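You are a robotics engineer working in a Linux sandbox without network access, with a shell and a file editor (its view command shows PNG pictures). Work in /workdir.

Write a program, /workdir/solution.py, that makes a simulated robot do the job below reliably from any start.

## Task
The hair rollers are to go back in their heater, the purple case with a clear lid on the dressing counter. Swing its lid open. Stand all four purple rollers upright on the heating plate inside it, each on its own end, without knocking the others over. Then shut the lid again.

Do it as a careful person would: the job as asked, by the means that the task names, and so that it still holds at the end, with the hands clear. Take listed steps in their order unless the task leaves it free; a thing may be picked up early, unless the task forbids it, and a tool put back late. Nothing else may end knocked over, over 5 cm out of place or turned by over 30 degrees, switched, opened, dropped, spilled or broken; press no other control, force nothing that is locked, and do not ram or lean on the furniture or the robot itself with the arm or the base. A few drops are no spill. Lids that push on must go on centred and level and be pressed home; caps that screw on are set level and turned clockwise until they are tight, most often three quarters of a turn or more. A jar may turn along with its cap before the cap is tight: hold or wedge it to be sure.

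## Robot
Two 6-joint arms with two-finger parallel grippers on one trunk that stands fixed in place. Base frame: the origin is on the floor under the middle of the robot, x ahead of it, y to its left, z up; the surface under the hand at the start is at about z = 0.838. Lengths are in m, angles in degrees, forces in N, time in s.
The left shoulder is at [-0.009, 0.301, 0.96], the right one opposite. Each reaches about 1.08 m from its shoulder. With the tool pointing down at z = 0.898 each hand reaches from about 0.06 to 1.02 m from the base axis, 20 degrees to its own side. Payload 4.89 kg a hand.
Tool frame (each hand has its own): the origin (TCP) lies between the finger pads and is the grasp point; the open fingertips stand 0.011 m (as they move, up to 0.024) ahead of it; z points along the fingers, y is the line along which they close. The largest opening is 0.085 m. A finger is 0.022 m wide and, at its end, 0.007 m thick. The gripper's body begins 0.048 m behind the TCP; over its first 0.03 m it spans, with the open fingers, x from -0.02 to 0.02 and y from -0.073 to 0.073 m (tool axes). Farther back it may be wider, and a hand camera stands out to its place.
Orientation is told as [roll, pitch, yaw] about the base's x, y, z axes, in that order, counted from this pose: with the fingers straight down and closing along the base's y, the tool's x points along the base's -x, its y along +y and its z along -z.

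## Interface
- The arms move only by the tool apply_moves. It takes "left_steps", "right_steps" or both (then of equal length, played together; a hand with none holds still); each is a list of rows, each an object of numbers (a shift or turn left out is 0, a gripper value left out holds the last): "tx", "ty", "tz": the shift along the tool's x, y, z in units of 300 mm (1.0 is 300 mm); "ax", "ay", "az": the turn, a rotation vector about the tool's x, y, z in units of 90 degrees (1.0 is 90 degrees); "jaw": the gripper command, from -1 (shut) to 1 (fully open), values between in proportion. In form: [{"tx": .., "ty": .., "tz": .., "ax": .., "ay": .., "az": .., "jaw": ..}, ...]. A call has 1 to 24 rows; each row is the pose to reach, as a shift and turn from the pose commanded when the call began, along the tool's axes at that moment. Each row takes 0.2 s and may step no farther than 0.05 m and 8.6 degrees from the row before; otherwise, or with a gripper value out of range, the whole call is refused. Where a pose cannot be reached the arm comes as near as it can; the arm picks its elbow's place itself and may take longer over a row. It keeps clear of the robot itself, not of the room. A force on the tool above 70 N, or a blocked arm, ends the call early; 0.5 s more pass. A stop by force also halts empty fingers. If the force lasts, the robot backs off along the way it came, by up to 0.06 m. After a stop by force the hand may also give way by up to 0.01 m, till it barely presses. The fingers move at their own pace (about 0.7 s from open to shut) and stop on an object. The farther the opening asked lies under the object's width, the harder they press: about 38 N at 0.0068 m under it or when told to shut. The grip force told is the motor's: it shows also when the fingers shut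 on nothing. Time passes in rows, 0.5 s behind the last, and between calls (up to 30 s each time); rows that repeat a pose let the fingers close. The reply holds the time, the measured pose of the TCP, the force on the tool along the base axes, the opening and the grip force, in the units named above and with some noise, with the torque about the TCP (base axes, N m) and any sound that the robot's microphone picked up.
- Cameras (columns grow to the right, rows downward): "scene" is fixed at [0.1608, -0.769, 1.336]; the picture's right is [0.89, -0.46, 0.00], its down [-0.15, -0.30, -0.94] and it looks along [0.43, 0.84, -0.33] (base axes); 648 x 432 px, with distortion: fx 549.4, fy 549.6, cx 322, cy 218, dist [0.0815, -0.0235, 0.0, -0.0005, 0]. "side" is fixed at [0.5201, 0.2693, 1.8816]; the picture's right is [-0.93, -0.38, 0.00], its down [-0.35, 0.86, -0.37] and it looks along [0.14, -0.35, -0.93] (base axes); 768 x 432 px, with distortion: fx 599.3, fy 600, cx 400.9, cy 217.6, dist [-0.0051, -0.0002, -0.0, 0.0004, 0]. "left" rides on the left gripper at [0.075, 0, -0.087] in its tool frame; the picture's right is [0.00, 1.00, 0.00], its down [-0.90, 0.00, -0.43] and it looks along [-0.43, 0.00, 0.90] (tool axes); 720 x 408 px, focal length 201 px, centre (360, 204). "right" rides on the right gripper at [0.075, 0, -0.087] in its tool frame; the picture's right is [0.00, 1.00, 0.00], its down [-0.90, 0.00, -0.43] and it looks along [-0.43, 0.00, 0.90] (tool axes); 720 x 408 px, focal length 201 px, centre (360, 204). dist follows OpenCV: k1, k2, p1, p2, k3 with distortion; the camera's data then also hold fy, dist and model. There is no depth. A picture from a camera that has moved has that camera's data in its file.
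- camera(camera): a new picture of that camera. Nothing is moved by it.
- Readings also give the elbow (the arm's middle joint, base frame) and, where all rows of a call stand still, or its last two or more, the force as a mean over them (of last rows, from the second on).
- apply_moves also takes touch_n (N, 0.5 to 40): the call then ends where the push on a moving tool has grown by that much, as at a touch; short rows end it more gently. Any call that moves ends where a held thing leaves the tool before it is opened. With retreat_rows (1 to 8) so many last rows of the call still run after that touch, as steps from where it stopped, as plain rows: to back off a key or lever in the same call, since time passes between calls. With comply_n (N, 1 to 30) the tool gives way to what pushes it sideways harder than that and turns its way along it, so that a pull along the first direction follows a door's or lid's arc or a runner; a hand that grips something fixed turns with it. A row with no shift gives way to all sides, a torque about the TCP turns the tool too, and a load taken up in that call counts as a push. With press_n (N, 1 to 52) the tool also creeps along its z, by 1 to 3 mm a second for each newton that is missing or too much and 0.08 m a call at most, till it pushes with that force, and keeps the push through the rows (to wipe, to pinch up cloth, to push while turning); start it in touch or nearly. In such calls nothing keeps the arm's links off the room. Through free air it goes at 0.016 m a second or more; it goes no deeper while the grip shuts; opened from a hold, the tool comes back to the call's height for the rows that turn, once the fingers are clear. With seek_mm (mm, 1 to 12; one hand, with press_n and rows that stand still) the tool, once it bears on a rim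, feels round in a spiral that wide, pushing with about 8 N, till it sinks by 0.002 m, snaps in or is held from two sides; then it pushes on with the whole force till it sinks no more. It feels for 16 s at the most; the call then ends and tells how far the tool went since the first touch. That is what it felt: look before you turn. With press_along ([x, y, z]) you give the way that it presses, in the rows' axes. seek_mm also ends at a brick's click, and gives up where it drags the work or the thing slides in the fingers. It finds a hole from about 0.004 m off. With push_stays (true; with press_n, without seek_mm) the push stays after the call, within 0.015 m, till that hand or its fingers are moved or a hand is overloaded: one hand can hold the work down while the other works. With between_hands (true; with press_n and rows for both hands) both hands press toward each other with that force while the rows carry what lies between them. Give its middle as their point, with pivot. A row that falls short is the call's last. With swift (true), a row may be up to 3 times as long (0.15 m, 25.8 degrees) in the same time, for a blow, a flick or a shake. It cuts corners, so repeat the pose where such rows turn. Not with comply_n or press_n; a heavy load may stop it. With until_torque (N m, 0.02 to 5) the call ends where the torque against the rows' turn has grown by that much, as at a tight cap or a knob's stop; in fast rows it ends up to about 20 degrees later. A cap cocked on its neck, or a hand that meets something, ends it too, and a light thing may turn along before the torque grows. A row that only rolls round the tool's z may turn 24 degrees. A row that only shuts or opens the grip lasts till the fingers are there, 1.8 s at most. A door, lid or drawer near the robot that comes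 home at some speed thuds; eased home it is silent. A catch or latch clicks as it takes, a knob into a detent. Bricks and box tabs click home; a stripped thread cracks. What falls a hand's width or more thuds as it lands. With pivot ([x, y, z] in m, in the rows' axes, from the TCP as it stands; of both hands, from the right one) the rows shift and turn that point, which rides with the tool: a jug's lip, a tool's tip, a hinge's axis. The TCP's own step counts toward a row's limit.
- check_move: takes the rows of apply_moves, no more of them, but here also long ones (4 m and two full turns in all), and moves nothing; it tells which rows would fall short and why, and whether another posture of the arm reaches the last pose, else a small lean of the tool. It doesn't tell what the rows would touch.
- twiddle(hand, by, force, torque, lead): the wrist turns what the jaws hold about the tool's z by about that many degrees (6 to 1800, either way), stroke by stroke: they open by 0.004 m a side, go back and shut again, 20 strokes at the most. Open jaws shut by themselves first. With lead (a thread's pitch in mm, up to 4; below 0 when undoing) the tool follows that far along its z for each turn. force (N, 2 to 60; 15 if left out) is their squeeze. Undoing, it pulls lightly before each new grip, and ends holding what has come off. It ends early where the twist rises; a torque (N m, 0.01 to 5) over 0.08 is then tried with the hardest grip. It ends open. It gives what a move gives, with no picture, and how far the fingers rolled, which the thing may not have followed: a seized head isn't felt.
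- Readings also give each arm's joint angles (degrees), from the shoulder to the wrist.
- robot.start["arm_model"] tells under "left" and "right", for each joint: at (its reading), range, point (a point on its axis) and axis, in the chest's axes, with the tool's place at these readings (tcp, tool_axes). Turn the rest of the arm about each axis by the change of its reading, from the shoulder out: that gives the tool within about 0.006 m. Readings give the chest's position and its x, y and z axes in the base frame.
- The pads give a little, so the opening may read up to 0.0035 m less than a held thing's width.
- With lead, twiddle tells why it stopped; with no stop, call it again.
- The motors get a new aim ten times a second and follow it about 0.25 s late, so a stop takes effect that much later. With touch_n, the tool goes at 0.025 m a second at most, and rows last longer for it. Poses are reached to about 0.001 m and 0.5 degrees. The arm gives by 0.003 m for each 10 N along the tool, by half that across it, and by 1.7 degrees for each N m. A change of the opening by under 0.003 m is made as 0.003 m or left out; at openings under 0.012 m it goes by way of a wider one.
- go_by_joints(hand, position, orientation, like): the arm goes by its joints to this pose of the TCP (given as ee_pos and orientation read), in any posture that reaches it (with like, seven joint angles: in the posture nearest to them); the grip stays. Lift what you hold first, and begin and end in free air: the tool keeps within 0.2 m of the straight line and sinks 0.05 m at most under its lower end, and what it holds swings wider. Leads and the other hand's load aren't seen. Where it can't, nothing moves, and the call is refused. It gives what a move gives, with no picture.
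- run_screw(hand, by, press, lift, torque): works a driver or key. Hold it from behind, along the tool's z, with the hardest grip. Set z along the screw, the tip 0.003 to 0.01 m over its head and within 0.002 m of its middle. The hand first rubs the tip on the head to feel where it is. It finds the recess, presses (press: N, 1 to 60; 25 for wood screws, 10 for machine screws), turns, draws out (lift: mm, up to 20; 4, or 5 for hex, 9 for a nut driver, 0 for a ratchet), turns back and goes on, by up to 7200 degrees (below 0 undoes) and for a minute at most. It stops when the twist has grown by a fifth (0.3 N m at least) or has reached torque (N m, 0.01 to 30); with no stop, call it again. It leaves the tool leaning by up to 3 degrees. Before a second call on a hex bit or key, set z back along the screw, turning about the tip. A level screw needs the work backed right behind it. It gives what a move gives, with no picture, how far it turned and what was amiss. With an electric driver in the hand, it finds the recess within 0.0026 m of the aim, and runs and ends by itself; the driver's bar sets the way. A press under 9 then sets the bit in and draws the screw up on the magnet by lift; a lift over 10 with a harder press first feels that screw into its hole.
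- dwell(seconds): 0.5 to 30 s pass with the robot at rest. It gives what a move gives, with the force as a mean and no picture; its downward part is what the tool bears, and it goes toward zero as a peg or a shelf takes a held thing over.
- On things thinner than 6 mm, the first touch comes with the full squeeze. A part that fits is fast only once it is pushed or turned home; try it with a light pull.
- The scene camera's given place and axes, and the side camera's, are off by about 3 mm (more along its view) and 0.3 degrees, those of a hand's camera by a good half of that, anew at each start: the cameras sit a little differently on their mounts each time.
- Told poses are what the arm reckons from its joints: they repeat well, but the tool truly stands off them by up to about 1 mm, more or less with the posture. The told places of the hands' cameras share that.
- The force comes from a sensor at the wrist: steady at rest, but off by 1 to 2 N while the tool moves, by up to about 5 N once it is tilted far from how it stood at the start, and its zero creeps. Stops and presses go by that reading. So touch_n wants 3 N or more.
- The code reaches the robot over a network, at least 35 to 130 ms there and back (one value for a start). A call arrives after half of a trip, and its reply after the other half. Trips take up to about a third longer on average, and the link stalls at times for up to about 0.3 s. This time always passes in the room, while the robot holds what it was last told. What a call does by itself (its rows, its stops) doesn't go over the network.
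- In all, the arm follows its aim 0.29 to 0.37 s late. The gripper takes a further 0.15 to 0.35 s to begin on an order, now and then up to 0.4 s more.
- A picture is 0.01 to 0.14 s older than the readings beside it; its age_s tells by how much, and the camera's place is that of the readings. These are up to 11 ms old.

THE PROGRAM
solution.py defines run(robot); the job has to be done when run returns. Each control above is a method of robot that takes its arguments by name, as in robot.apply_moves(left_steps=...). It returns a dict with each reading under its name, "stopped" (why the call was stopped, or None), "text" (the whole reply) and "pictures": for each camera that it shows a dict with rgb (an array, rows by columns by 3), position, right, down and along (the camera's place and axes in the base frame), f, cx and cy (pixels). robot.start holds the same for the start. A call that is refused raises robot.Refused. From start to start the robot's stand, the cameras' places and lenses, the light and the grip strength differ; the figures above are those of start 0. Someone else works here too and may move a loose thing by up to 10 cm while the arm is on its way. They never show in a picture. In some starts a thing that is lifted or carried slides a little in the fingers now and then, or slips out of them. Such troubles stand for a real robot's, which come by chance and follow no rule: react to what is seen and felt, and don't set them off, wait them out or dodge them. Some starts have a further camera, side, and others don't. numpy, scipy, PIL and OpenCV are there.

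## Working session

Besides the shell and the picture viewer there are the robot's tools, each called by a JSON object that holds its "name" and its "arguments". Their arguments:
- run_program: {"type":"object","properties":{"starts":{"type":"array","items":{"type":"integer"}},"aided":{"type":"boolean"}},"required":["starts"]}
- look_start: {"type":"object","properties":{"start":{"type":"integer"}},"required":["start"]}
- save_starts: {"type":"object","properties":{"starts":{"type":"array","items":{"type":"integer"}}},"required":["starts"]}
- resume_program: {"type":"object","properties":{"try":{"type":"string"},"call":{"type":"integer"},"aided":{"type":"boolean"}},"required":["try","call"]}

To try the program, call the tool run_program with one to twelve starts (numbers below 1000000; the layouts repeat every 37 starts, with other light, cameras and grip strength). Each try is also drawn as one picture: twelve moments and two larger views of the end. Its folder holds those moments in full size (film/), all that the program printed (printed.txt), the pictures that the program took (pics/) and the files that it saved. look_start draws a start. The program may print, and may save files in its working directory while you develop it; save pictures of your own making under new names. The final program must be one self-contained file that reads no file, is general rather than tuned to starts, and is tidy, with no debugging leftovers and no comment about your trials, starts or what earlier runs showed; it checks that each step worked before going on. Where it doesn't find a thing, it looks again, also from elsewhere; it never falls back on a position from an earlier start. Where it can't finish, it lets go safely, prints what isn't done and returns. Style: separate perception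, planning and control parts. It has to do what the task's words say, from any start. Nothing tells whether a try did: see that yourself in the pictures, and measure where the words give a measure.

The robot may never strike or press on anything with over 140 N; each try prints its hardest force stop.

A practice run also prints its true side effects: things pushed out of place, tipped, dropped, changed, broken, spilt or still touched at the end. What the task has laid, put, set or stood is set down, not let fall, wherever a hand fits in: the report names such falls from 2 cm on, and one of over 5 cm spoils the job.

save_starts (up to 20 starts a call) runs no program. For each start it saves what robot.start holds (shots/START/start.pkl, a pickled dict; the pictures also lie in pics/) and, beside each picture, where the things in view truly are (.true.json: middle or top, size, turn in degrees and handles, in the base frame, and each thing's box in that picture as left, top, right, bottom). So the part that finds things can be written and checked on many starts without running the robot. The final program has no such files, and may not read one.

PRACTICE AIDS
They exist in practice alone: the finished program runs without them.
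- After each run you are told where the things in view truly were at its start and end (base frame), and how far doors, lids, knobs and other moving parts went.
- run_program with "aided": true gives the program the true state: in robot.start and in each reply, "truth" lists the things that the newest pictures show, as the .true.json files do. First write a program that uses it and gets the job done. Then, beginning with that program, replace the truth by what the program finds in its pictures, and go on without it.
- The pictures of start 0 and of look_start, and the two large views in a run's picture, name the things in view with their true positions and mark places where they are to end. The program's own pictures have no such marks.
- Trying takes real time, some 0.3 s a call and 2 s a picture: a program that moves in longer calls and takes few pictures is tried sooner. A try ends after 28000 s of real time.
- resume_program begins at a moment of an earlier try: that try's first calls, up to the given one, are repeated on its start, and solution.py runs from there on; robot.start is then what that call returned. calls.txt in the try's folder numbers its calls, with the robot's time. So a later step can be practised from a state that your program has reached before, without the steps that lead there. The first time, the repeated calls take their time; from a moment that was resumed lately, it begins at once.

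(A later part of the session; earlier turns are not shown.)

```bash
cd /workdir && wc -l src/*.py && cat build.sh && cat src/a_shapes.py src/b_perception.py
```

```text
  208 src/a_shapes.py
  321 src/b_perception.py
  208 src/c_planning.py
  115 src/d_control.py
  286 src/e_job.py
   54 src/z_dev.py
  106 src/z_fault.py
 1298 total
#!/bin/sh
cd /workdir; cat src/a_shapes.py src/b_perception.py src/c_planning.py src/d_control.py src/e_job.py $@ > solution.py; python3 -m py_compile solution.py; wc -l solution.py
"""Puts the four hair rollers back into their heater: opens the lid, stands them on the plate, shuts the lid.

Lengths are in metres and angles in degrees, in the robot's base frame unless a name says otherwise.
The file has five parts: shapes, perception, planning, control and the job that ties them together.
"""
import itertools
from collections import namedtuple

import cv2
import numpy as np
from scipy import ndimage
from scipy.spatial.transform import Rotation

# ======================================================================================================================
# Shapes: the things and the hand
# ======================================================================================================================

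COUNTER_Z = 0.838
ROLLER_COUNT = 4
UP = np.array([0.0, 0.0, 1.0])
FINGERS_DOWN = np.diag([-1.0, 1.0, -1.0])
FULL_OPENING = 0.085
READY_OPENING = 0.06


def turn(axes, degrees):
    return Rotation.from_euler(axes, degrees, degrees=True).as_matrix()


def unit(vector):
    return vector / np.linalg.norm(vector)


def gap(point, other):
    return np.linalg.norm(point - other)


def without(things, one):
    return [thing for thing in things if thing is not one]


def box(xs, ys, zs):
    return np.array(list(itertools.product(xs, ys, zs)), float)


def rounded_rectangle(half_x, half_y, radius, z):
    angles = np.radians(np.concatenate([start + np.linspace(0, 90, 7) for start in (0, 90, 180, 270)]))
    centres = np.repeat([(1, 1), (-1, 1), (-1, -1), (1, -1)], 7, axis=0) * [half_x - radius, half_y - radius]
    return np.c_[centres + radius * np.c_[np.cos(angles), np.sin(angles)], np.full(len(angles), z)]


def slab_distance(*excesses):
    """Signed distance to a solid, from how far points lie beyond each of its mutually square bounds."""
    excesses = np.array(excesses)
    return np.linalg.norm(np.maximum(excesses, 0), axis=0) + np.minimum(excesses.max(0), 0)


class Pose(namedtuple("Pose", "position axes")):
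    """A frame: its origin and, as columns, its axes."""

    def to_world(self, points):
        return np.asarray(points) @ self.axes.T + self.position

    def to_local(self, points):
        return (np.asarray(points) - self.position) @ self.axes

    def shifted(self, shift):
        return Pose(self.position + shift, self.axes)

    def at_least(self, height):
        """Raised, if need be, to that height over the counter."""
        return self.shifted(max(COUNTER_Z + height - self.position[2], 0) * UP)

    def turn_to(self, other):
        """The rotation vector, in this frame's axes, that leads to the other frame's orientation."""
        return Rotation.from_matrix(self.axes.T @ other.axes).as_rotvec(degrees=True)


class Roller(namedtuple("Roller", "centre axis")):
    RADIUS, LENGTH = 0.015, 0.064

    @classmethod
    def standing(cls, foot):
        return cls(foot + cls.LENGTH / 2 * UP, UP)

    @classmethod
    def lying(cls, foot, heading):
        return cls(foot + cls.RADIUS * UP, unit(heading * [1, 1, 0]))

    @property
    def tilt(self):
        return np.degrees(np.arccos(min(abs(self.axis[2]), 1.0)))

    @property
    def upright(self):
        return self.tilt < 0.1

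    @property
    def frame(self):
        across = unit(np.cross(self.axis, [1.0, 0.0, 0.0] if self.upright else UP))
        return Pose(self.centre, np.c_[across, np.cross(self.axis, across), self.axis])

    def relative_to(self, frame):
        return Roller(frame.to_local(self.centre), self.axis @ frame.axes)

    def riding_on(self, frame):
        return Roller(frame.to_world(self.centre), frame.axes @ self.axis)

    def rings(self, radius, heights, count=20):
        angles, heights = (grid.ravel() for grid in np.meshgrid(np.arange(count) * 2 * np.pi / count, heights))
        return self.frame.to_world(np.c_[radius * np.cos(angles), radius * np.sin(angles), heights])

    def hull(self, radius=RADIUS):
        return self.rings(radius, (-self.LENGTH / 2, self.LENGTH / 2))

    def distance(self, points):
        x, y, z = self.frame.to_local(points).T
        return slab_distance(np.hypot(x, y) - self.RADIUS, np.abs(z) - self.LENGTH / 2)


class Case(namedtuple("Case", "x y yaw lid")):
    """The heater and the angle of its lid. Its frame stands on the counter under its middle, x toward the hinge."""

    # Outlines from above: half depth, half width, corner radius.
    BODY, TOP, WELL = (0.069, 0.124, 0.03), (0.0665, 0.1235, 0.03), (0.0617, 0.108, 0.03)
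    PLATE_Z, RIM_Z, LID_HEIGHT = 0.035, 0.076, 0.05
    HINGE = np.array([0.072, 0.0, RIM_Z])
    TAB_REACH, TAB_WIDTH = (0.142, 0.157), 0.04
    SHELF_X, SHELF_Z = 0.055, 0.38

    @property
    def frame(self):
        return Pose(np.array([self.x, self.y, COUNTER_Z]), turn("z", self.yaw))

    @property
    def lid_frame(self):
        return Pose(self.frame.to_world(self.HINGE), self.frame.axes @ turn("y", self.lid))

    def rim(self, outline, z=RIM_Z):
        return self.frame.to_world(rounded_rectangle(*outline, z))

    def body_hull(self, bottom=0.0):
        return np.vstack([self.rim(self.TOP), self.rim(self.BODY, self.RIM_Z - 0.006), self.rim(self.BODY, bottom)])

    def lid_hull(self):
        shell = np.vstack([rounded_rectangle(*self.BODY, z) for z in (0.0, self.LID_HEIGHT)])
        return self.lid_frame.to_world(shell - [self.HINGE[0], 0, 0])

    def tab_hull(self):
        half = self.TAB_WIDTH / 2
        return self.lid_frame.to_world(box(np.negative(self.TAB_REACH), (-half, half), (0.002, 0.006)))

    def outside(self, outline, points):
        """How far the points lie outside that outline (negative inside)."""
        half_x, half_y, radius = outline
        x, y, _ = np.abs(self.frame.to_local(points)).T
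        return slab_distance(x - half_x + radius, y - half_y + radius) - radius

    def distance(self, points):
        """From the points to the walls, the lid's shell, or the shelf over the back of the case."""
        x, _, z = self.frame.to_local(points).T
        within_walls = np.maximum(self.outside(self.BODY, points), -self.outside(self.WELL, points))
        as_if_shut = self.frame.to_world(self.lid_frame.to_local(points) + self.HINGE)
        rise, beside = as_if_shut[:, 2] - COUNTER_Z - self.RIM_Z, self.outside(self.BODY, as_if_shut)
        shell = np.minimum(slab_distance(np.abs(beside), np.abs(rise - self.LID_HEIGHT / 2) - self.LID_HEIGHT / 2),
                           slab_distance(beside, np.abs(rise - self.LID_HEIGHT)))
        return np.min([slab_distance(within_walls, z - self.RIM_Z), shell - 0.005,
                       slab_distance(self.SHELF_X - x, self.SHELF_Z - z)], axis=0)

    def holds(self, roller):
        return self.outside(self.BODY, roller.centre) < 0

    def floor_under(self, points):
        """The points, moved down to the plate or the counter."""
        heights = COUNTER_Z + self.PLATE_Z * (self.outside(self.BODY, points) < 0)
        return points * [1, 1, 0] + np.multiply.outer(heights, UP)


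def tip_reach(opening):
    """How far the fingertips stand ahead of the TCP; the fingers swing on parallel links."""
    link = 0.05715
    return 0.024 - link * (0.9957 - np.sqrt(1 - (opening / 2 / link - 0.0924) ** 2))


def finger_hulls(opening):
    """The parts of the gripper that its own camera sees, in the tool frame."""
    tip, half = tip_reach(opening), opening / 2
    pad = np.vstack([box((-0.011, 0.011), (half, half + 0.008), (tip, tip - 0.038)),
                     box((-0.011, 0.011), (half + 0.015,), (tip - 0.018, tip - 0.038))])
    links = np.vstack([box((-0.012, 0.015), (half + 0.002, half + 0.024), (tip - 0.037,)),
                       box((-0.02, 0.02), (0.005 + 0.35 * half, 0.046 + 0.6 * half), (-0.062, -0.085))])
    palm = box((-0.03, 0.034), (-0.035, 0.035), (-0.062, -0.085))
    return [palm, pad, links, pad * [1, -1, 1], links * [1, -1, 1]]


def hand_points(opening):
    """Points all over the fingers, the gripper's body, its camera and the wrist, in the tool frame."""
    tip, half = tip_reach(opening), opening / 2
    finger = np.vstack([box(np.linspace(-0.011, 0.011, 4), (half, half + 0.007), np.linspace(tip, tip - 0.0375, 5)),
                        box((-0.007, 0.007), [half + 0.014], (tip - 0.015, tip - 0.026)),
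                        box((-0.014, 0, 0.014), (half + 0.01, half + 0.024), (tip - 0.04, tip - 0.05)),
                        box((-0.02, 0, 0.02), np.linspace(0, 0.05 + 0.55 * half, 6), (-0.05, -0.075))])
    body = box(np.linspace(-0.05, 0.038, 6), np.linspace(-0.038, 0.038, 5), (-0.087, -0.12, -0.16))
    camera = box(np.linspace(0.05, 0.097, 4), np.linspace(-0.03, 0.03, 5), (-0.087, -0.117))
    wrist = [rounded_rectangle(0.055, 0.055, 0.055, z)[::3] for z in (-0.2, -0.25, -0.3)]
    return np.vstack([finger, finger * [1, -1, 1], body, camera, *wrist])


# ======================================================================================================================
# Perception: the shapes are fitted to the purple parts of the hand cameras' pictures
# ======================================================================================================================

PURPLE = 0.09
# Layers of a drawing. GLASS is a bit that is added to whatever shows through the lid.
FOOT, SKIRT, WALL, RIM, WELL, TAB, ROLLER, GLASS = range(1, 9)

Match = namedtuple("Match", "thing quality")


def purpleness(rgb):
    """About 0.2 on the rollers and the case and about 0 on grey, pink or blue things, whatever the light."""
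    image = cv2.GaussianBlur(rgb.astype(np.float32), (0, 0), 0.8)
    sample = image[::4, ::4].reshape(-1, 3)
    lit = sample[(sample.mean(1) > 60) & (sample.max(1) < 245)]
    if len(lit) > 100:
        image *= np.median(lit.mean(1, keepdims=True) / np.maximum(lit, 1), axis=0)
    red, green, blue = cv2.split(image)
    off_hue = np.maximum(np.abs(red - blue + 5) - 15, 0)
    chroma = (red + blue) / 2 - green - 1.5 * off_hue
    return np.clip(chroma / (11 * np.sqrt((red + green + blue) / 3 + 8)), 0, 0.22)


def without_bores(purple):
    """Fills in the small dark holes that rollers show when they are seen end on."""
    mask = purple > PURPLE
    holes, _ = ndimage.label(ndimage.binary_fill_holes(mask) & ~mask)
    small = np.bincount(holes.ravel()) < 400
    return np.where(small[holes], 2 * PURPLE, purple)


class View:
    """A hand camera's picture, with the pose and the opening of that hand."""

    def __init__(self, picture, tool, opening):
        self.tool, self.opening = tool, opening
        self.camera = Pose(np.array(picture["position"]),
                           np.array([picture[name] for name in ("right", "down", "along")]).T)
        self.focal, self.middle = picture["f"], np.array([picture["cx"], picture["cy"]]) - 0.5
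        self.grey = cv2.GaussianBlur(picture["rgb"].astype(np.float32).mean(2), (0, 0), 0.8)
        self.purple = purpleness(picture["rgb"])
        self.clear = ~self.cover([tool.to_world(hull) for hull in finger_hulls(opening)], grow=4)

    def project(self, points):
        local = self.camera.to_local(points)
        return self.middle + self.focal * local[..., :2] / np.maximum(local[..., 2:], 0.005)

    def sample(self, image, points):
        pixels = self.project(points)
        return ndimage.map_coordinates(image, [pixels[..., 1], pixels[..., 0]], order=1)

    def outline(self, hull):
        return cv2.convexHull(np.clip(self.project(hull), -4000, 4000).astype(np.float32))[:, 0]

    def cover(self, hulls, grow=0):
        mask = np.zeros(self.purple.shape, np.uint8)
        for hull in hulls:
            if self.camera.to_local(hull)[:, 2].max() > 0.005:
                cv2.fillConvexPoly(mask, np.round(self.outline(hull)).astype(np.int32), 1)
        return cv2.dilate(mask, cv2.getStructuringElement(cv2.MORPH_ELLIPSE, (2 * grow + 1,) * 2)) > 0

    def usable(self, case=None, rollers=()):
        """The pixels that neither the hand nor these purple things take up."""
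        taken = self.cover([roller.hull() for roller in rollers], grow=2)
        if case:
            well = ndimage.binary_erosion(self.cover([case.rim(case.WELL)]), iterations=3, border_value=1)
            taken |= self.cover([case.body_hull()], grow=3) & ~well | self.cover([case.tab_hull()], grow=3)
        return self.clear & ~taken


class CameraMount:
    """Learns, from the outline of the finger pads, how far a hand camera sits off its told place."""

    OFFSETS = box(*[np.arange(-0.007, 0.0071, 0.001)] * 3)

    def __init__(self):
        self.contrast, self.pictures = np.zeros(len(self.OFFSETS)), 0

    def correct(self, view):
        if abs(view.opening - READY_OPENING) < 0.002 and self.pictures < 8:
            self.learn(view)
        if self.pictures:
            weights = np.exp(3 * (self.contrast - self.contrast.max()) / self.pictures)
            view.camera = view.camera.shifted(view.tool.axes @ (weights @ self.OFFSETS) / weights.sum())

    def learn(self, view):
        tip, half = tip_reach(view.opening) - 0.0005, view.opening / 2
        edges = [(box(np.linspace(-0.009, 0.009, 12), [half], [tip]), (0, -1, 0)),
                 (box([-0.011], [half], tip - np.linspace(0.003, 0.033, 12)), (-1, -1, 0)),
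                 (box([0.011], half + np.linspace(0.0003, 0.0025, 3), [tip]), (0, 0, 1))]

        def brightness(points):
            return view.sample(view.grey, view.tool.to_world(points - self.OFFSETS[:, None]))

        steps = np.hstack([brightness((points + np.multiply(outward, 0.0006)) * mirror)
                           - brightness((points - np.multiply(outward, 0.0006)) * mirror)
                           for points, outward in edges for mirror in ([1, 1, 1], [1, -1, 1])])
        contrast = (steps / np.sqrt(np.abs(steps) + 10)).mean(1)
        if contrast.max() > 3.5:
            self.contrast += contrast
            self.pictures += 1


class Patch:
    """The part of a view around a thing, in which the thing is drawn and compared with the picture."""

    FINE, MARGIN = 3, 12

    def __init__(self, view, usable, layers):
        pixels = np.vstack([view.project(hull) for label, hull in layers if label != GLASS])
        self.view = view
        self.low, high = (np.clip(corner, 0, usable.shape[::-1]).astype(int)
                          for corner in (pixels.min(0) - self.MARGIN, pixels.max(0) + self.MARGIN))
        window = np.s_[self.low[1]:high[1], self.low[0]:high[0]]
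        self.purple, self.weight = view.purple[window], usable[window].astype(np.float32)

    def labels(self, layers):
        canvas = np.zeros(np.multiply(self.purple.shape, self.FINE), np.uint8)
        for label, hull in layers:
            corners = np.round(((self.view.outline(hull) - self.low + 0.5) * self.FINE - 0.5) * 16).astype(np.int32)
            if label == GLASS:
                canvas |= cv2.fillConvexPoly(np.zeros_like(canvas), corners, GLASS, shift=4)
            else:
                cv2.fillConvexPoly(canvas, corners, label, shift=4)
        return canvas

    def soften(self, image, blur):
        return cv2.GaussianBlur(image * self.weight, (0, 0), blur).ravel()

    def draw(self, labels, levels, blur):
        image = cv2.resize(levels[labels], self.purple.shape[::-1], interpolation=cv2.INTER_AREA)
        return self.soften(cv2.GaussianBlur(image, (0, 0), 1.0), blur)

    def compare(self, layers, blur, variants=()):
        """What the drawing leaves unexplained when each layer is given the purpleness that suits it best,
        and how the drawing changes within each pair of variants."""
        labels, seen = self.labels(layers), self.soften(self.purple, blur)
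        present = np.flatnonzero(np.bincount(labels[::2, ::2].ravel()))
        areas = np.array([self.draw(labels, row, blur) for row in np.eye(16, dtype=np.float32)[present]])
        to_levels = np.linalg.solve(areas @ areas.T + 0.5 * np.eye(len(present)), areas).astype(np.float32)
        levels = np.zeros(16, np.float32)
        levels[present] = to_levels @ seen
        slopes = np.array([self.draw(self.labels(more), levels, blur) - self.draw(self.labels(less), levels, blur)
                           for more, less in variants]).reshape(len(variants), len(seen)) / 2
        return seen - levels[present] @ areas, slopes - slopes @ to_levels.T @ areas


def fit_shape(sights, layers_of, guess, steps, blurs=(4, 3, 2, 1.5, 1, 1)):
    """Gauss-Newton fit of a drawn shape to sights, which are pairs of a view and its usable pixels.
    Gives the shape's parameters and the share of the pictures' contrast that it explains."""
    guess, steps = np.array(guess, float), np.array(steps, float)
    patches = [Patch(view, usable, layers_of(guess)) for view, usable in sights]
    patches = [patch for patch in patches if patch.weight.sum() > 100]
    values, stiffness = guess, 4e-4
    for blur in blurs:
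        normal, pull = stiffness * np.eye(len(guess)), stiffness * (guess - values) / steps
        variants = [(layers_of(values + step), layers_of(values - step)) for step in np.diag(steps)]
        for patch in patches:
            rest, slopes = patch.compare(layers_of(values), blur, variants)
            trusted = slopes / (1 + (rest / 0.06) ** 2)
            normal, pull = normal + trusted @ slopes.T, pull + trusted @ rest
        values = values + steps * np.clip(np.linalg.solve(normal, pull), -8, 8)
    misfit = spread = 1e-6
    for patch in patches:
        misfit += np.sum(patch.compare(layers_of(values), 1.0)[0] ** 2)
        spread += np.sum(patch.soften(patch.purple - np.average(patch.purple, weights=patch.weight), 1.0) ** 2)
    return values, 1 - misfit / spread


def case_layers(case):
    return [(FOOT, case.body_hull(0.003)), (SKIRT, case.body_hull(0.016)), (WALL, case.body_hull(0.035)),
            (RIM, case.rim(case.TOP)), (WELL, case.rim(case.WELL)), (GLASS, case.lid_hull()), (TAB, case.tab_hull())]


def roller_layers(roller, core):
    """The pins make the core look thinner or thicker with the background; the ends are a little wider."""
    end = roller.LENGTH / 2
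    flanges = [roller.rings(max(core, 0.0143), (side * end, side * (end - 0.003))) for side in (1, -1)]
    return [(ROLLER, hull) for hull in (roller.hull(core), *flanges)]


def find_case(views, near, reach, rollers=()):
    """The case within reach of where it is thought to be, or None. The lid's angle is taken as given."""
    front = -Case.BODY[0]
    purple = np.vstack([box([front], np.linspace(-0.09, 0.09, 7), (0.025, 0.045, 0.065)),
                        rounded_rectangle(0.065, 0.116, 0.03, Case.RIM_Z)[::2],
                        box(np.linspace(-0.03, 0.03, 4), (-0.116, 0.116), [Case.RIM_Z])])
    plain = np.vstack([box([front - 0.02], np.linspace(-0.09, 0.09, 7), [0.0]),
                       box(np.linspace(-0.06, 0.06, 5), (-0.15, 0.15), [Case.RIM_Z]),
                       box((-0.03, 0.0, 0.03), np.linspace(-0.08, 0.08, 4), [Case.RIM_Z])])
    sights = [(view, view.usable(rollers=rollers)) for view in views]
    votes = [(view, cv2.GaussianBlur((np.minimum(view.purple, 0.1) - 0.04) * usable, (0, 0), 2))
             for view, usable in sights]
    spread, yaws = np.arange(-reach, reach + 0.001, 0.01), near.yaw + np.arange(-30, 31, 7.5)
    places = box(near.x + spread, near.y + spread, [COUNTER_Z])

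    def support(points):
        return sum(view.sample(vote, places[:, None] + points).mean(1) for view, vote in votes)

    scores = np.array([support(purple @ turn("z", yaw).T) - support(plain @ turn("z", yaw).T) / 2 for yaw in yaws])
    for _ in range(3):
        turned, place = np.unravel_index(scores.argmax(), scores.shape)
        if scores[turned, place] < 0.015:
            break
        guess = Case(*places[place, :2], yaws[turned], near.lid)
        contents = guess.rim((0.048, 0.095, 0.02))
        values, quality = fit_shape([(view, usable & ~view.cover([contents])) for view, usable in sights],
                                    lambda v: case_layers(Case(*v, near.lid)), guess[:3], (0.001, 0.001, 0.5))
        if quality > 0.6:
            return Case(*values, near.lid)
        scores[:, np.linalg.norm(places - places[place], axis=1) < 0.06] = 0
    return None


def find_lid(views, case, lowest, highest, rollers=()):
    """The lid's angle, if its purple tab shows within that range of angles; else None."""
    reach = np.linspace(*case.TAB_REACH, 5)[1:-1]
    strips = [box(-reach, ys, [0.004]) for ys in (np.linspace(-0.016, 0.016, 5), (-0.03, -0.026), (0.026, 0.03))]
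    sights = [(view, view.usable(rollers=rollers)) for view in views]
    images = [(view, view.purple * usable) for view, usable in sights]

    def contrast(angle):
        frame = case._replace(lid=angle).lid_frame
        return min(on_tab - max(beside) for on_tab, *beside in
                   ([view.sample(image, frame.to_world(strip)).mean() for strip in strips] for view, image in images))

    def case_of(values):
        x, y, _ = case.frame.to_world([0, values[1], 0])
        return Case(x, y, case.yaw, values[0])

    best = max(np.arange(max(lowest, 0.0), highest), key=contrast)
    if contrast(best) < 0.03:
        return None
    tab = case_of([best, 0]).tab_hull()
    values, _ = fit_shape([(view, usable & view.cover([tab], grow=10)) for view, usable in sights],
                          lambda v: case_layers(case_of(v)), [best, 0], [0.5, 0.001], blurs=(2, 1.5, 1, 1))
    return max(values[0], 0.0)


def fit_roller(views, case, guess, others, free=False):
    """Refines where the roller is and which way it heads; if free, also its height and its tilt."""
    count = 6 if free else 3 if guess.upright else 4

    def roller_of(values):
        _, x, y, swing, z, dip = np.pad(values, (0, 6 - count))
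        return Roller(guess.centre + [x, y, z], unit(guess.frame.axes @ [swing, dip, 1.0]))

    values, quality = fit_shape([(view, view.usable(case, others)) for view in views],
                                lambda v: roller_layers(roller_of(v), 0.014 + np.clip(v[0], -0.002, 0.002)),
                                np.zeros(count), [0.0004, 0.001, 0.001, 0.04, 0.001, 0.04][:count])
    return Match(roller_of(values), quality)


def guess_roller(views, case, feet, others):
    """The roller, standing or lying at one of these places, for which the most purple speaks, or None."""
    votes = [(view, np.clip((without_bores(view.purple) - PURPLE) / 0.03, -2, 1) * view.usable(case, others))
             for view in views]

    def support(centres, points):
        return np.mean([view.sample(vote, centres[:, None] + points).mean(1) for view, vote in votes], axis=0)

    origin, best = np.zeros(3), Match(None, 0.3)
    for roller in [Roller.standing(origin)] + [Roller.lying(origin, turn("z", yaw)[:, 0]) for yaw in range(0, 180, 15)]:
        body = roller.rings(0.011, np.linspace(-0.027, 0.027, 5), count=6)
        likely = feet[support(feet, roller.centre[None]) >= 0]
        likely = likely[support(likely, body[::4]) > 0]
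        scores = support(likely, body) + 0.1 * roller.upright
        if len(scores) and scores.max() > best.quality:
            best = Match(roller._replace(centre=roller.centre + likely[scores.argmax()]), scores.max())
    return best.thing


def settle_roller(views, case, guess, others):
    """The roller near the guess: standing or lying flat, unless another pose explains the pictures clearly better."""
    free = fit_roller(views, case, guess, others, free=True)
    foot = case.floor_under(free.thing.centre)
    at_rest = Roller.standing(foot) if free.thing.tilt < 45 else Roller.lying(foot, free.thing.axis)
    differs = abs(free.thing.tilt - at_rest.tilt) > 12 or gap(free.thing.centre, at_rest.centre) > 0.006
    resting = fit_roller(views, case, at_rest, others)
    return free if differs and 1 - free.quality < 0.7 * (1 - resting.quality) else resting


def find_rollers(views, case, middle, half_sizes, known=()):
    """The rollers, besides the known ones, whose middles lie in that rectangle."""
    places = box(*(at + np.arange(-half, half, 0.004) for at, half in zip(middle, half_sizes)), [0.0])
    places = places[(case.outside(case.BODY, places) > 0.01) | (case.outside(case.WELL, places) < -0.01)]
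    candidates, found = [], []
    for _ in range(ROLLER_COUNT + 2):
        guess = guess_roller(views, case, case.floor_under(places), [*known, *candidates])
        if guess is None:
            break
        candidates.append(fit_roller(views, case, guess, [*known, *candidates], free=not guess.upright).thing)
    for index, candidate in enumerate(candidates):
        match = settle_roller(views, case, candidate, [*known, *without(candidates, candidate)])
        candidates[index] = match.thing
        if match.quality > 0.7:
            found.append(match.thing)
    return found


def find_again(views, case, roller, others, least_quality=0.6):
    """The roller, placed more exactly, if it is still where it was; else None."""
    match = fit_roller(views, case, roller, others)
    return match.thing if match.quality > least_quality and gap(match.thing.centre, roller.centre) < 0.006 else None


def find_held_roller(view, case, held, others):
    """The held roller in the tool frame: as it was, unless the picture clearly shows that it has slid or turned."""
    def roller_of(values):
        return Roller(held.centre + [values[0], 0, values[1]], turn("y", values[2]) @ held.axis)

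    def fit(blurs):
        return fit_shape([(view, view.usable(case, others))],
                         lambda v: roller_layers(roller_of(v).riding_on(view.tool), 0.0131),
                         np.zeros(3), (0.001, 0.001, 1.5), blurs)

    (values, quality), (_, quality_as_it_was) = fit((4, 3, 2, 1.5, 1, 1, 1, 1)), fit(())
    return roller_of(values) if quality > 0.7 and 1 - quality < 0.3 * (1 - quality_as_it_was) else held
```

```bash
cd /workdir && cat src/c_planning.py src/d_control.py
```

```text
# ======================================================================================================================
# Planning: where the hand goes; nothing here touches the robot
# ======================================================================================================================

OPEN_ANGLE = 100.0
CARRY_HEIGHT = 0.175
CARRY_PITCH = 20.0
RIGHTING_PITCH = 45.0
FINGER_ROOM = 0.014
SLOTS = ((0.024, -0.063), (0.024, 0.021), (-0.024, -0.021), (-0.024, 0.063))

Grasp = namedtuple("Grasp", "pose opening width")
Load = namedtuple("Load", "roller width for_case")


def tool_axes(pitch, yaw):
    """Fingers down and leaning by pitch toward the heading yaw; the camera is on the side they lean away from."""
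    return turn("yz", [-pitch, yaw]) @ FINGERS_DOWN


def beside_case(case, local, pitch):
    return Pose(case.frame.to_world(local), tool_axes(pitch, case.yaw))


def parking_pose(name):
    return Pose(np.array([0.42, 0.48 if name == "left" else -0.48, COUNTER_Z + 0.38]), tool_axes(0, 0))


def room_lookouts():
    """Poses from which the case is searched for."""
    return [Pose(np.array([0.55, y, COUNTER_Z + 0.33]), tool_axes(20, 0)) for y in (0.0, -0.25, 0.25)]


def case_viewpoints(case, attempt):
    """Two looks into the case from outside the lid's sweep, from other places at each further attempt."""
    middle = (0.0, 0.03, -0.03)[attempt % 3]
    return [beside_case(case, (-0.065, middle + sideways, 0.225), 15) for sideways in (0.045, -0.045)]


def lid_viewpoints(case):
    """Two looks at the raised lid, in which the fingers do not hide its tab."""
    return [beside_case(case, (-0.1, sideways, 0.29), 55) for sideways in (-0.08, 0.08)]


def counter_areas(case):
    """The middles of the parts of the counter that are searched for rollers, the nearest in front of the case first."""
    offsets = [(-0.31, 0), (-0.17, 0), (-0.44, 0), (-0.17, -0.25), (-0.17, 0.25), (-0.38, -0.35), (-0.38, 0.35)]
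    return [case.frame.position + [x, y, 0] for x, y in offsets]


def counter_viewpoints(case, middle, height):
    """Two looks down on that place, from no farther back than the front of the case."""
    x = min(middle[0] + 0.04, case.x - 0.12)
    return [Pose(np.array([x, middle[1] + sideways, COUNTER_Z + height]), tool_axes(0, 0))
            for sideways in (-0.06, 0.06)]


def tab_grip(case):
    """The pads pinch the tab's side edges. The hand hardly turns with the lid: the tab pivots between the pads."""
    share = case.lid / OPEN_ANGLE
    axes = tool_axes(45 - 9.5 * share, case.yaw)
    pinch = case.lid_frame.to_world([-0.150 - 0.001 * share ** 2, 0, 0.004 + 0.0025 * share])
    return Pose(pinch - axes @ [-0.005, 0, 0.0218], axes)


def away_from_tab(case):
    """The shift that takes the open fingers from the tab out of the lid's way."""
    return case.frame.axes @ [-0.065, 0, np.interp(case.lid, (0, OPEN_ANGLE), (0.06, 0.02))]


def lid_swing(case, angle):
    steps = int(abs(angle - case.lid) / 4) + 1
    return [tab_grip(case._replace(lid=lid)) for lid in np.linspace(case.lid, angle, steps + 1)[1:]]


def clearance(pose, opening, things):
    """The least distance from the hand to these things, at that pose and on the way down to it."""
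    rises = np.arange(0, max(COUNTER_Z + CARRY_HEIGHT - pose.position[2], 0) + 0.01, 0.015)
    points = (pose.to_world(hand_points(opening)) + np.multiply.outer(rises, UP)[:, None]).reshape(-1, 3)
    return min(thing.distance(points).min() for thing in things)


def setback(pose, failures):
    """How much it counts against a pose that the hand was stopped on its way to similar ones."""
    return sum(0.02 * np.exp(-(gap(pose.position, failed.position) / 0.03) ** 2
                             - (np.linalg.norm(pose.turn_to(failed)) / 40) ** 2) for failed in failures)


def top_grasps(roller, case):
    """Ways to take a standing roller near its upper end, each with its merit."""
    point = roller.centre + 0.012 * np.sign(roller.axis[2]) * roller.axis
    for yaw, opening in itertools.product(range(-90, 91, 15), (READY_OPENING, 2 * Roller.RADIUS + FINGER_ROOM)):
        axes = tool_axes(CARRY_PITCH, case.yaw + yaw)
        yield 0.2 * opening - 2e-5 * abs(yaw), Grasp(Pose(point - 0.008 * axes[:, 2], axes), opening, 2 * Roller.RADIUS)


def low_grasp(point, pointing, closing, width, room):
    """Closes on that point of a lying roller's axis with the fingertips just clear of what the roller lies on.
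    None where the pads would then hardly reach past the axis."""
    axes = np.c_[np.cross(closing, pointing), closing, pointing]
    sag = np.abs(axes[2, :2]) @ [0.011, (width + room) / 2 + 0.007]
    overlap = (Roller.RADIUS - 0.004 - sag) / -pointing[2]
    pose = Pose(point + (overlap - tip_reach(width)) * pointing, axes)
    return Grasp(pose, width + room, width) if overlap > 0.004 else None


def lying_grasps(roller, case):
    """Ways to take a lying roller from above, by its sides or by its ends, each with its merit."""
    forward = case.frame.axes[:, 0]
    for lean, side in itertools.product((0, 10, 20), (1, -1)):
        pointing = tool_axes(lean, case.yaw)[:, 2]
        across = side * unit(np.cross(pointing, roller.axis))
        options = [(0.2 * room - 0.1 * abs(along),
                    low_grasp(roller.centre + along * roller.axis, pointing, across, 2 * Roller.RADIUS, room))
                   for along in (0, 0.011, -0.011, 0.022, -0.022) for room in (0.03, FINGER_ROOM, 0.008)]
        if roller.tilt > 80:
            square = unit(pointing - (pointing @ roller.axis) * roller.axis)
            options += [(-0.1 * abs(aside), low_grasp(roller.centre + aside * across, square, side * roller.axis,
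                                                      Roller.LENGTH, FINGER_ROOM)) for aside in (0, 0.005, -0.005)]
        yield from ((merit, grasp) for merit, grasp in options if grasp and grasp.pose.axes[:, 0] @ forward < 0.35)


def righting_grasps(roller, case):
    """Takes a roller that lies toward the case aslant by its far end, so that a quarter turn of the hand stands it."""
    toward = roller.axis * np.sign(roller.axis @ case.frame.axes[:, 0])
    if toward @ case.frame.axes[:, 0] > 0.85:
        axes = tool_axes(-RIGHTING_PITCH, np.degrees(np.arctan2(toward[1], toward[0])))
        for room in (0.03, FINGER_ROOM):
            grasp = low_grasp(roller.centre + 0.014 * toward, axes[:, 2], axes[:, 1], 2 * Roller.RADIUS, room)
            yield 0.03 + 0.2 * room, grasp


def best_grasp(roller, case, others, free_spots, failures):
    """The best way to take the roller that keeps the hand clear of the case and the other rollers, or None."""
    options = list(top_grasps(roller, case) if roller.tilt < 35 else lying_grasps(roller, case))
    if roller.tilt > 80 and any(gap(spot, roller.centre) < 0.06 for spot in free_spots):
        options += righting_grasps(roller, case)
    rated = [(merit, clearance(grasp.pose, grasp.opening, [case, *others]), grasp) for merit, grasp in options]
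    rated = [(merit + min(room, 0.012) - setback(grasp.pose, failures), grasp)
             for merit, room, grasp in rated if room > 0.0005]
    return max(rated, key=lambda pair: pair[0])[1] if rated else None


def next_pick(case, inside, outside, free_spots, failures):
    """The roller to take next and how. Fallen rollers leave the case first, if need be after those in their way."""
    fallen = [roller for roller in inside if not roller.upright]
    if fallen:
        wanted = sorted(inside, key=lambda roller: (roller.upright, gap(roller.centre, fallen[0].centre)))
    else:
        wanted = sorted(outside, key=lambda roller: (not roller.upright, gap(roller.centre, case.frame.position)))
    for roller in wanted:
        grasp = best_grasp(roller, case, without(inside + outside, roller), free_spots, failures)
        if grasp:
            return roller, grasp
    return None


def as_gripped(roller, tool, width):
    """The roller in the tool frame, once the pads have centred and straightened it."""
    centre, axis = roller.relative_to(tool)
    return Roller(centre * [1, 0, 1], unit(axis * ([0, 1, 0] if width == Roller.LENGTH else [1, 0, 1])))


def setting_pose(load, foot, yaw):
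    """The hand's pose at which its roller stands on that place or, if the hand would lean too far, lies along yaw."""
    x, _, z = load.roller.axis
    lean = (np.degrees(np.arctan2(x, z)) + 90) % 180 - 90
    if load.width == Roller.LENGTH:
        axes, height = tool_axes(0, yaw + 90), Roller.RADIUS
    elif abs(lean) > RIGHTING_PITCH + 10:
        axes, height = tool_axes(lean - 90 * np.sign(lean), yaw), Roller.RADIUS
    else:
        axes, height = tool_axes(lean, yaw), Roller.LENGTH / 2
    return Pose(foot + height * UP - axes @ load.roller.centre, axes)


def room_to_set(load, pose, things):
    """The least distance from these things to the roller and to the hand that lets go of it at that pose."""
    body = load.roller.riding_on(pose).rings(Roller.RADIUS, np.linspace(-0.5, 0.5, 5) * Roller.LENGTH)
    return min(clearance(pose, load.width + FINGER_ROOM, things), *(thing.distance(body).min() for thing in things))


def pose_on_plate(case, load, rollers, failures):
    """Stands the roller on the next place of a zigzag, back row first, else wherever there is most room; or None."""
    def pose_at(slot):
        return setting_pose(load, case.frame.to_world([*slot, case.PLATE_Z]), case.yaw)

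    def room(pose):
        return room_to_set(load, pose, [case, *rollers]) - setback(pose, failures) / 2

    pose = next((pose for pose in map(pose_at, SLOTS) if room(pose) > 0.008), None)
    if pose is None:
        anywhere = itertools.product((0.032, 0.024, 0, -0.024, -0.032), np.arange(-0.07, 0.071, 0.01))
        pose = max(map(pose_at, anywhere), key=room)
    return pose if room(pose) > 0.002 else None


def pose_on_counter(case, load, rollers, free_spots, failures):
    """Sets the roller on the free spot with the most room around it and toward the case; or None."""
    def merit(pose):
        x, y, _ = case.frame.to_local(pose.position)
        nearest = min([0.1] + [gap(pose.position[:2], roller.centre[:2]) for roller in rollers])
        return nearest + min(-x, 0.3) - 0.2 * abs(y) - 5 * setback(pose, failures)

    poses = [setting_pose(load, spot, case.yaw) for spot in free_spots]
    return max((pose for pose in poses if room_to_set(load, pose, [case, *rollers]) > 0.004), key=merit, default=None)


# ======================================================================================================================
# Control: moving a hand and taking its pictures
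# ======================================================================================================================

class Trouble(Exception):
    """A step did not work out; the job looks again and goes on from what it sees."""


def line(start, goal, step, step_angle=7.0):
    rotation = start.turn_to(goal)
    count = int(max(gap(start.position, goal.position) / step, np.linalg.norm(rotation) / step_angle)) + 1
    return [Pose(start.position + share * (goal.position - start.position),
                 start.axes @ Rotation.from_rotvec(share * rotation, degrees=True).as_matrix())
            for share in np.arange(1, count + 1) / count]


class Hand:
    """One arm with its gripper and camera. Both hands share the dict of the latest readings."""

    MOST_ROWS = 24
    MOST_TOUCHES = 8
    TOUCH_STOP = "as much as was asked"

    def __init__(self, robot, name, readings):
        self.robot, self.name, self.readings = robot, name, readings
        self.mount = CameraMount()

    @property
    def pose(self):
        return Pose(np.array(self.readings[self.name + "_ee_pos"]),
                    turn("xyz", self.readings[self.name + "_orientation"]) @ FINGERS_DOWN)

    @property
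    def opening(self):
        return self.readings[self.name + "_opening"]

    def holds(self, width):
        return abs(self.opening - width) < 0.004 and self.readings[self.name + "_finger_force"] > 5

    def view_in(self, reply):
        view = View(reply["pictures"][self.name], self.pose, self.opening)
        self.mount.correct(view)
        return view

    def look(self):
        return self.view_in(self.robot.camera(camera=self.name))

    def send(self, rows, opening=None, **options):
        """Plays the rows and tells whether a touch ended them; any other stop is trouble."""
        if opening is not None:
            rows = [{**rows[0], "jaw": float(2 * opening / FULL_OPENING - 1)}, *rows[1:]]
        try:
            self.readings.update(self.robot.apply_moves(**{self.name + "_steps": rows}, **options))
        except self.robot.Refused as refusal:
            raise Trouble(f"a move was refused ({refusal})") from refusal
        stopped = self.readings["stopped"]
        if stopped and self.TOUCH_STOP not in stopped:
            raise Trouble(stopped)
        return bool(stopped)

    def follow(self, poses, opening=None, **options):
        """Goes through the poses and tells whether a touch ended the move."""
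        for first in range(0, len(poses), self.MOST_ROWS):
            here = self.pose
            steps = [[*here.to_local(pose.position) / 0.3, *here.turn_to(pose) / 90]
                     for pose in poses[first:first + self.MOST_ROWS]]
            rows = [dict(zip(("tx", "ty", "tz", "ax", "ay", "az"), map(float, step))) for step in steps]
            if self.send(rows, opening, **options):
                return True
        if gap(self.pose.position, poses[-1].position) > 0.008 or np.linalg.norm(self.pose.turn_to(poses[-1])) > 5:
            raise Trouble(f"the {self.name} hand fell short of its goal")
        return False

    def move(self, *goals, opening=None, step=0.035):
        """Straight from goal to goal, through free air."""
        legs = [line(start, goal, step) for start, goal in zip((self.pose, *goals), goals)]
        self.follow(list(itertools.chain(*legs)), opening)

    def rise(self):
        raised = self.pose.at_least(CARRY_HEIGHT)
        if gap(self.pose.position, raised.position) > 0.003:
            self.move(raised, step=0.02)

    def travel(self, goal, opening=None):
        """Up, across and down, so as to pass over what stands on the counter."""
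        self.rise()
        self.move(goal.at_least(CARRY_HEIGHT), goal, opening=opening)

    def feel_toward(self, goal, force=4.0):
        """Goes slowly toward the goal and tells whether something stopped it. A touch has to repeat to count."""
        last_touch = np.full(3, np.inf)
        for _ in range(self.MOST_TOUCHES):
            touched = self.follow(line(self.pose, goal, 0.005), touch_n=force)
            if not touched or gap(self.pose.position, goal.position) < 0.001:
                return False
            if gap(self.pose.position, last_touch) < 0.002:
                break
            last_touch = self.pose.position
        return True

    def press_down(self, force):
        self.send([{}] * 10, press_n=force, press_along=(-UP @ self.pose.axes).tolist())

    def set_opening(self, opening):
        self.send([{}], opening)

    def grip(self, width, opening):
        """Shuts the fingers and tells whether they hold something that wide; if not, they go back to that opening."""
        self.set_opening(0)
        if self.holds(width):
            return True
        self.set_opening(opening)
        return False
```

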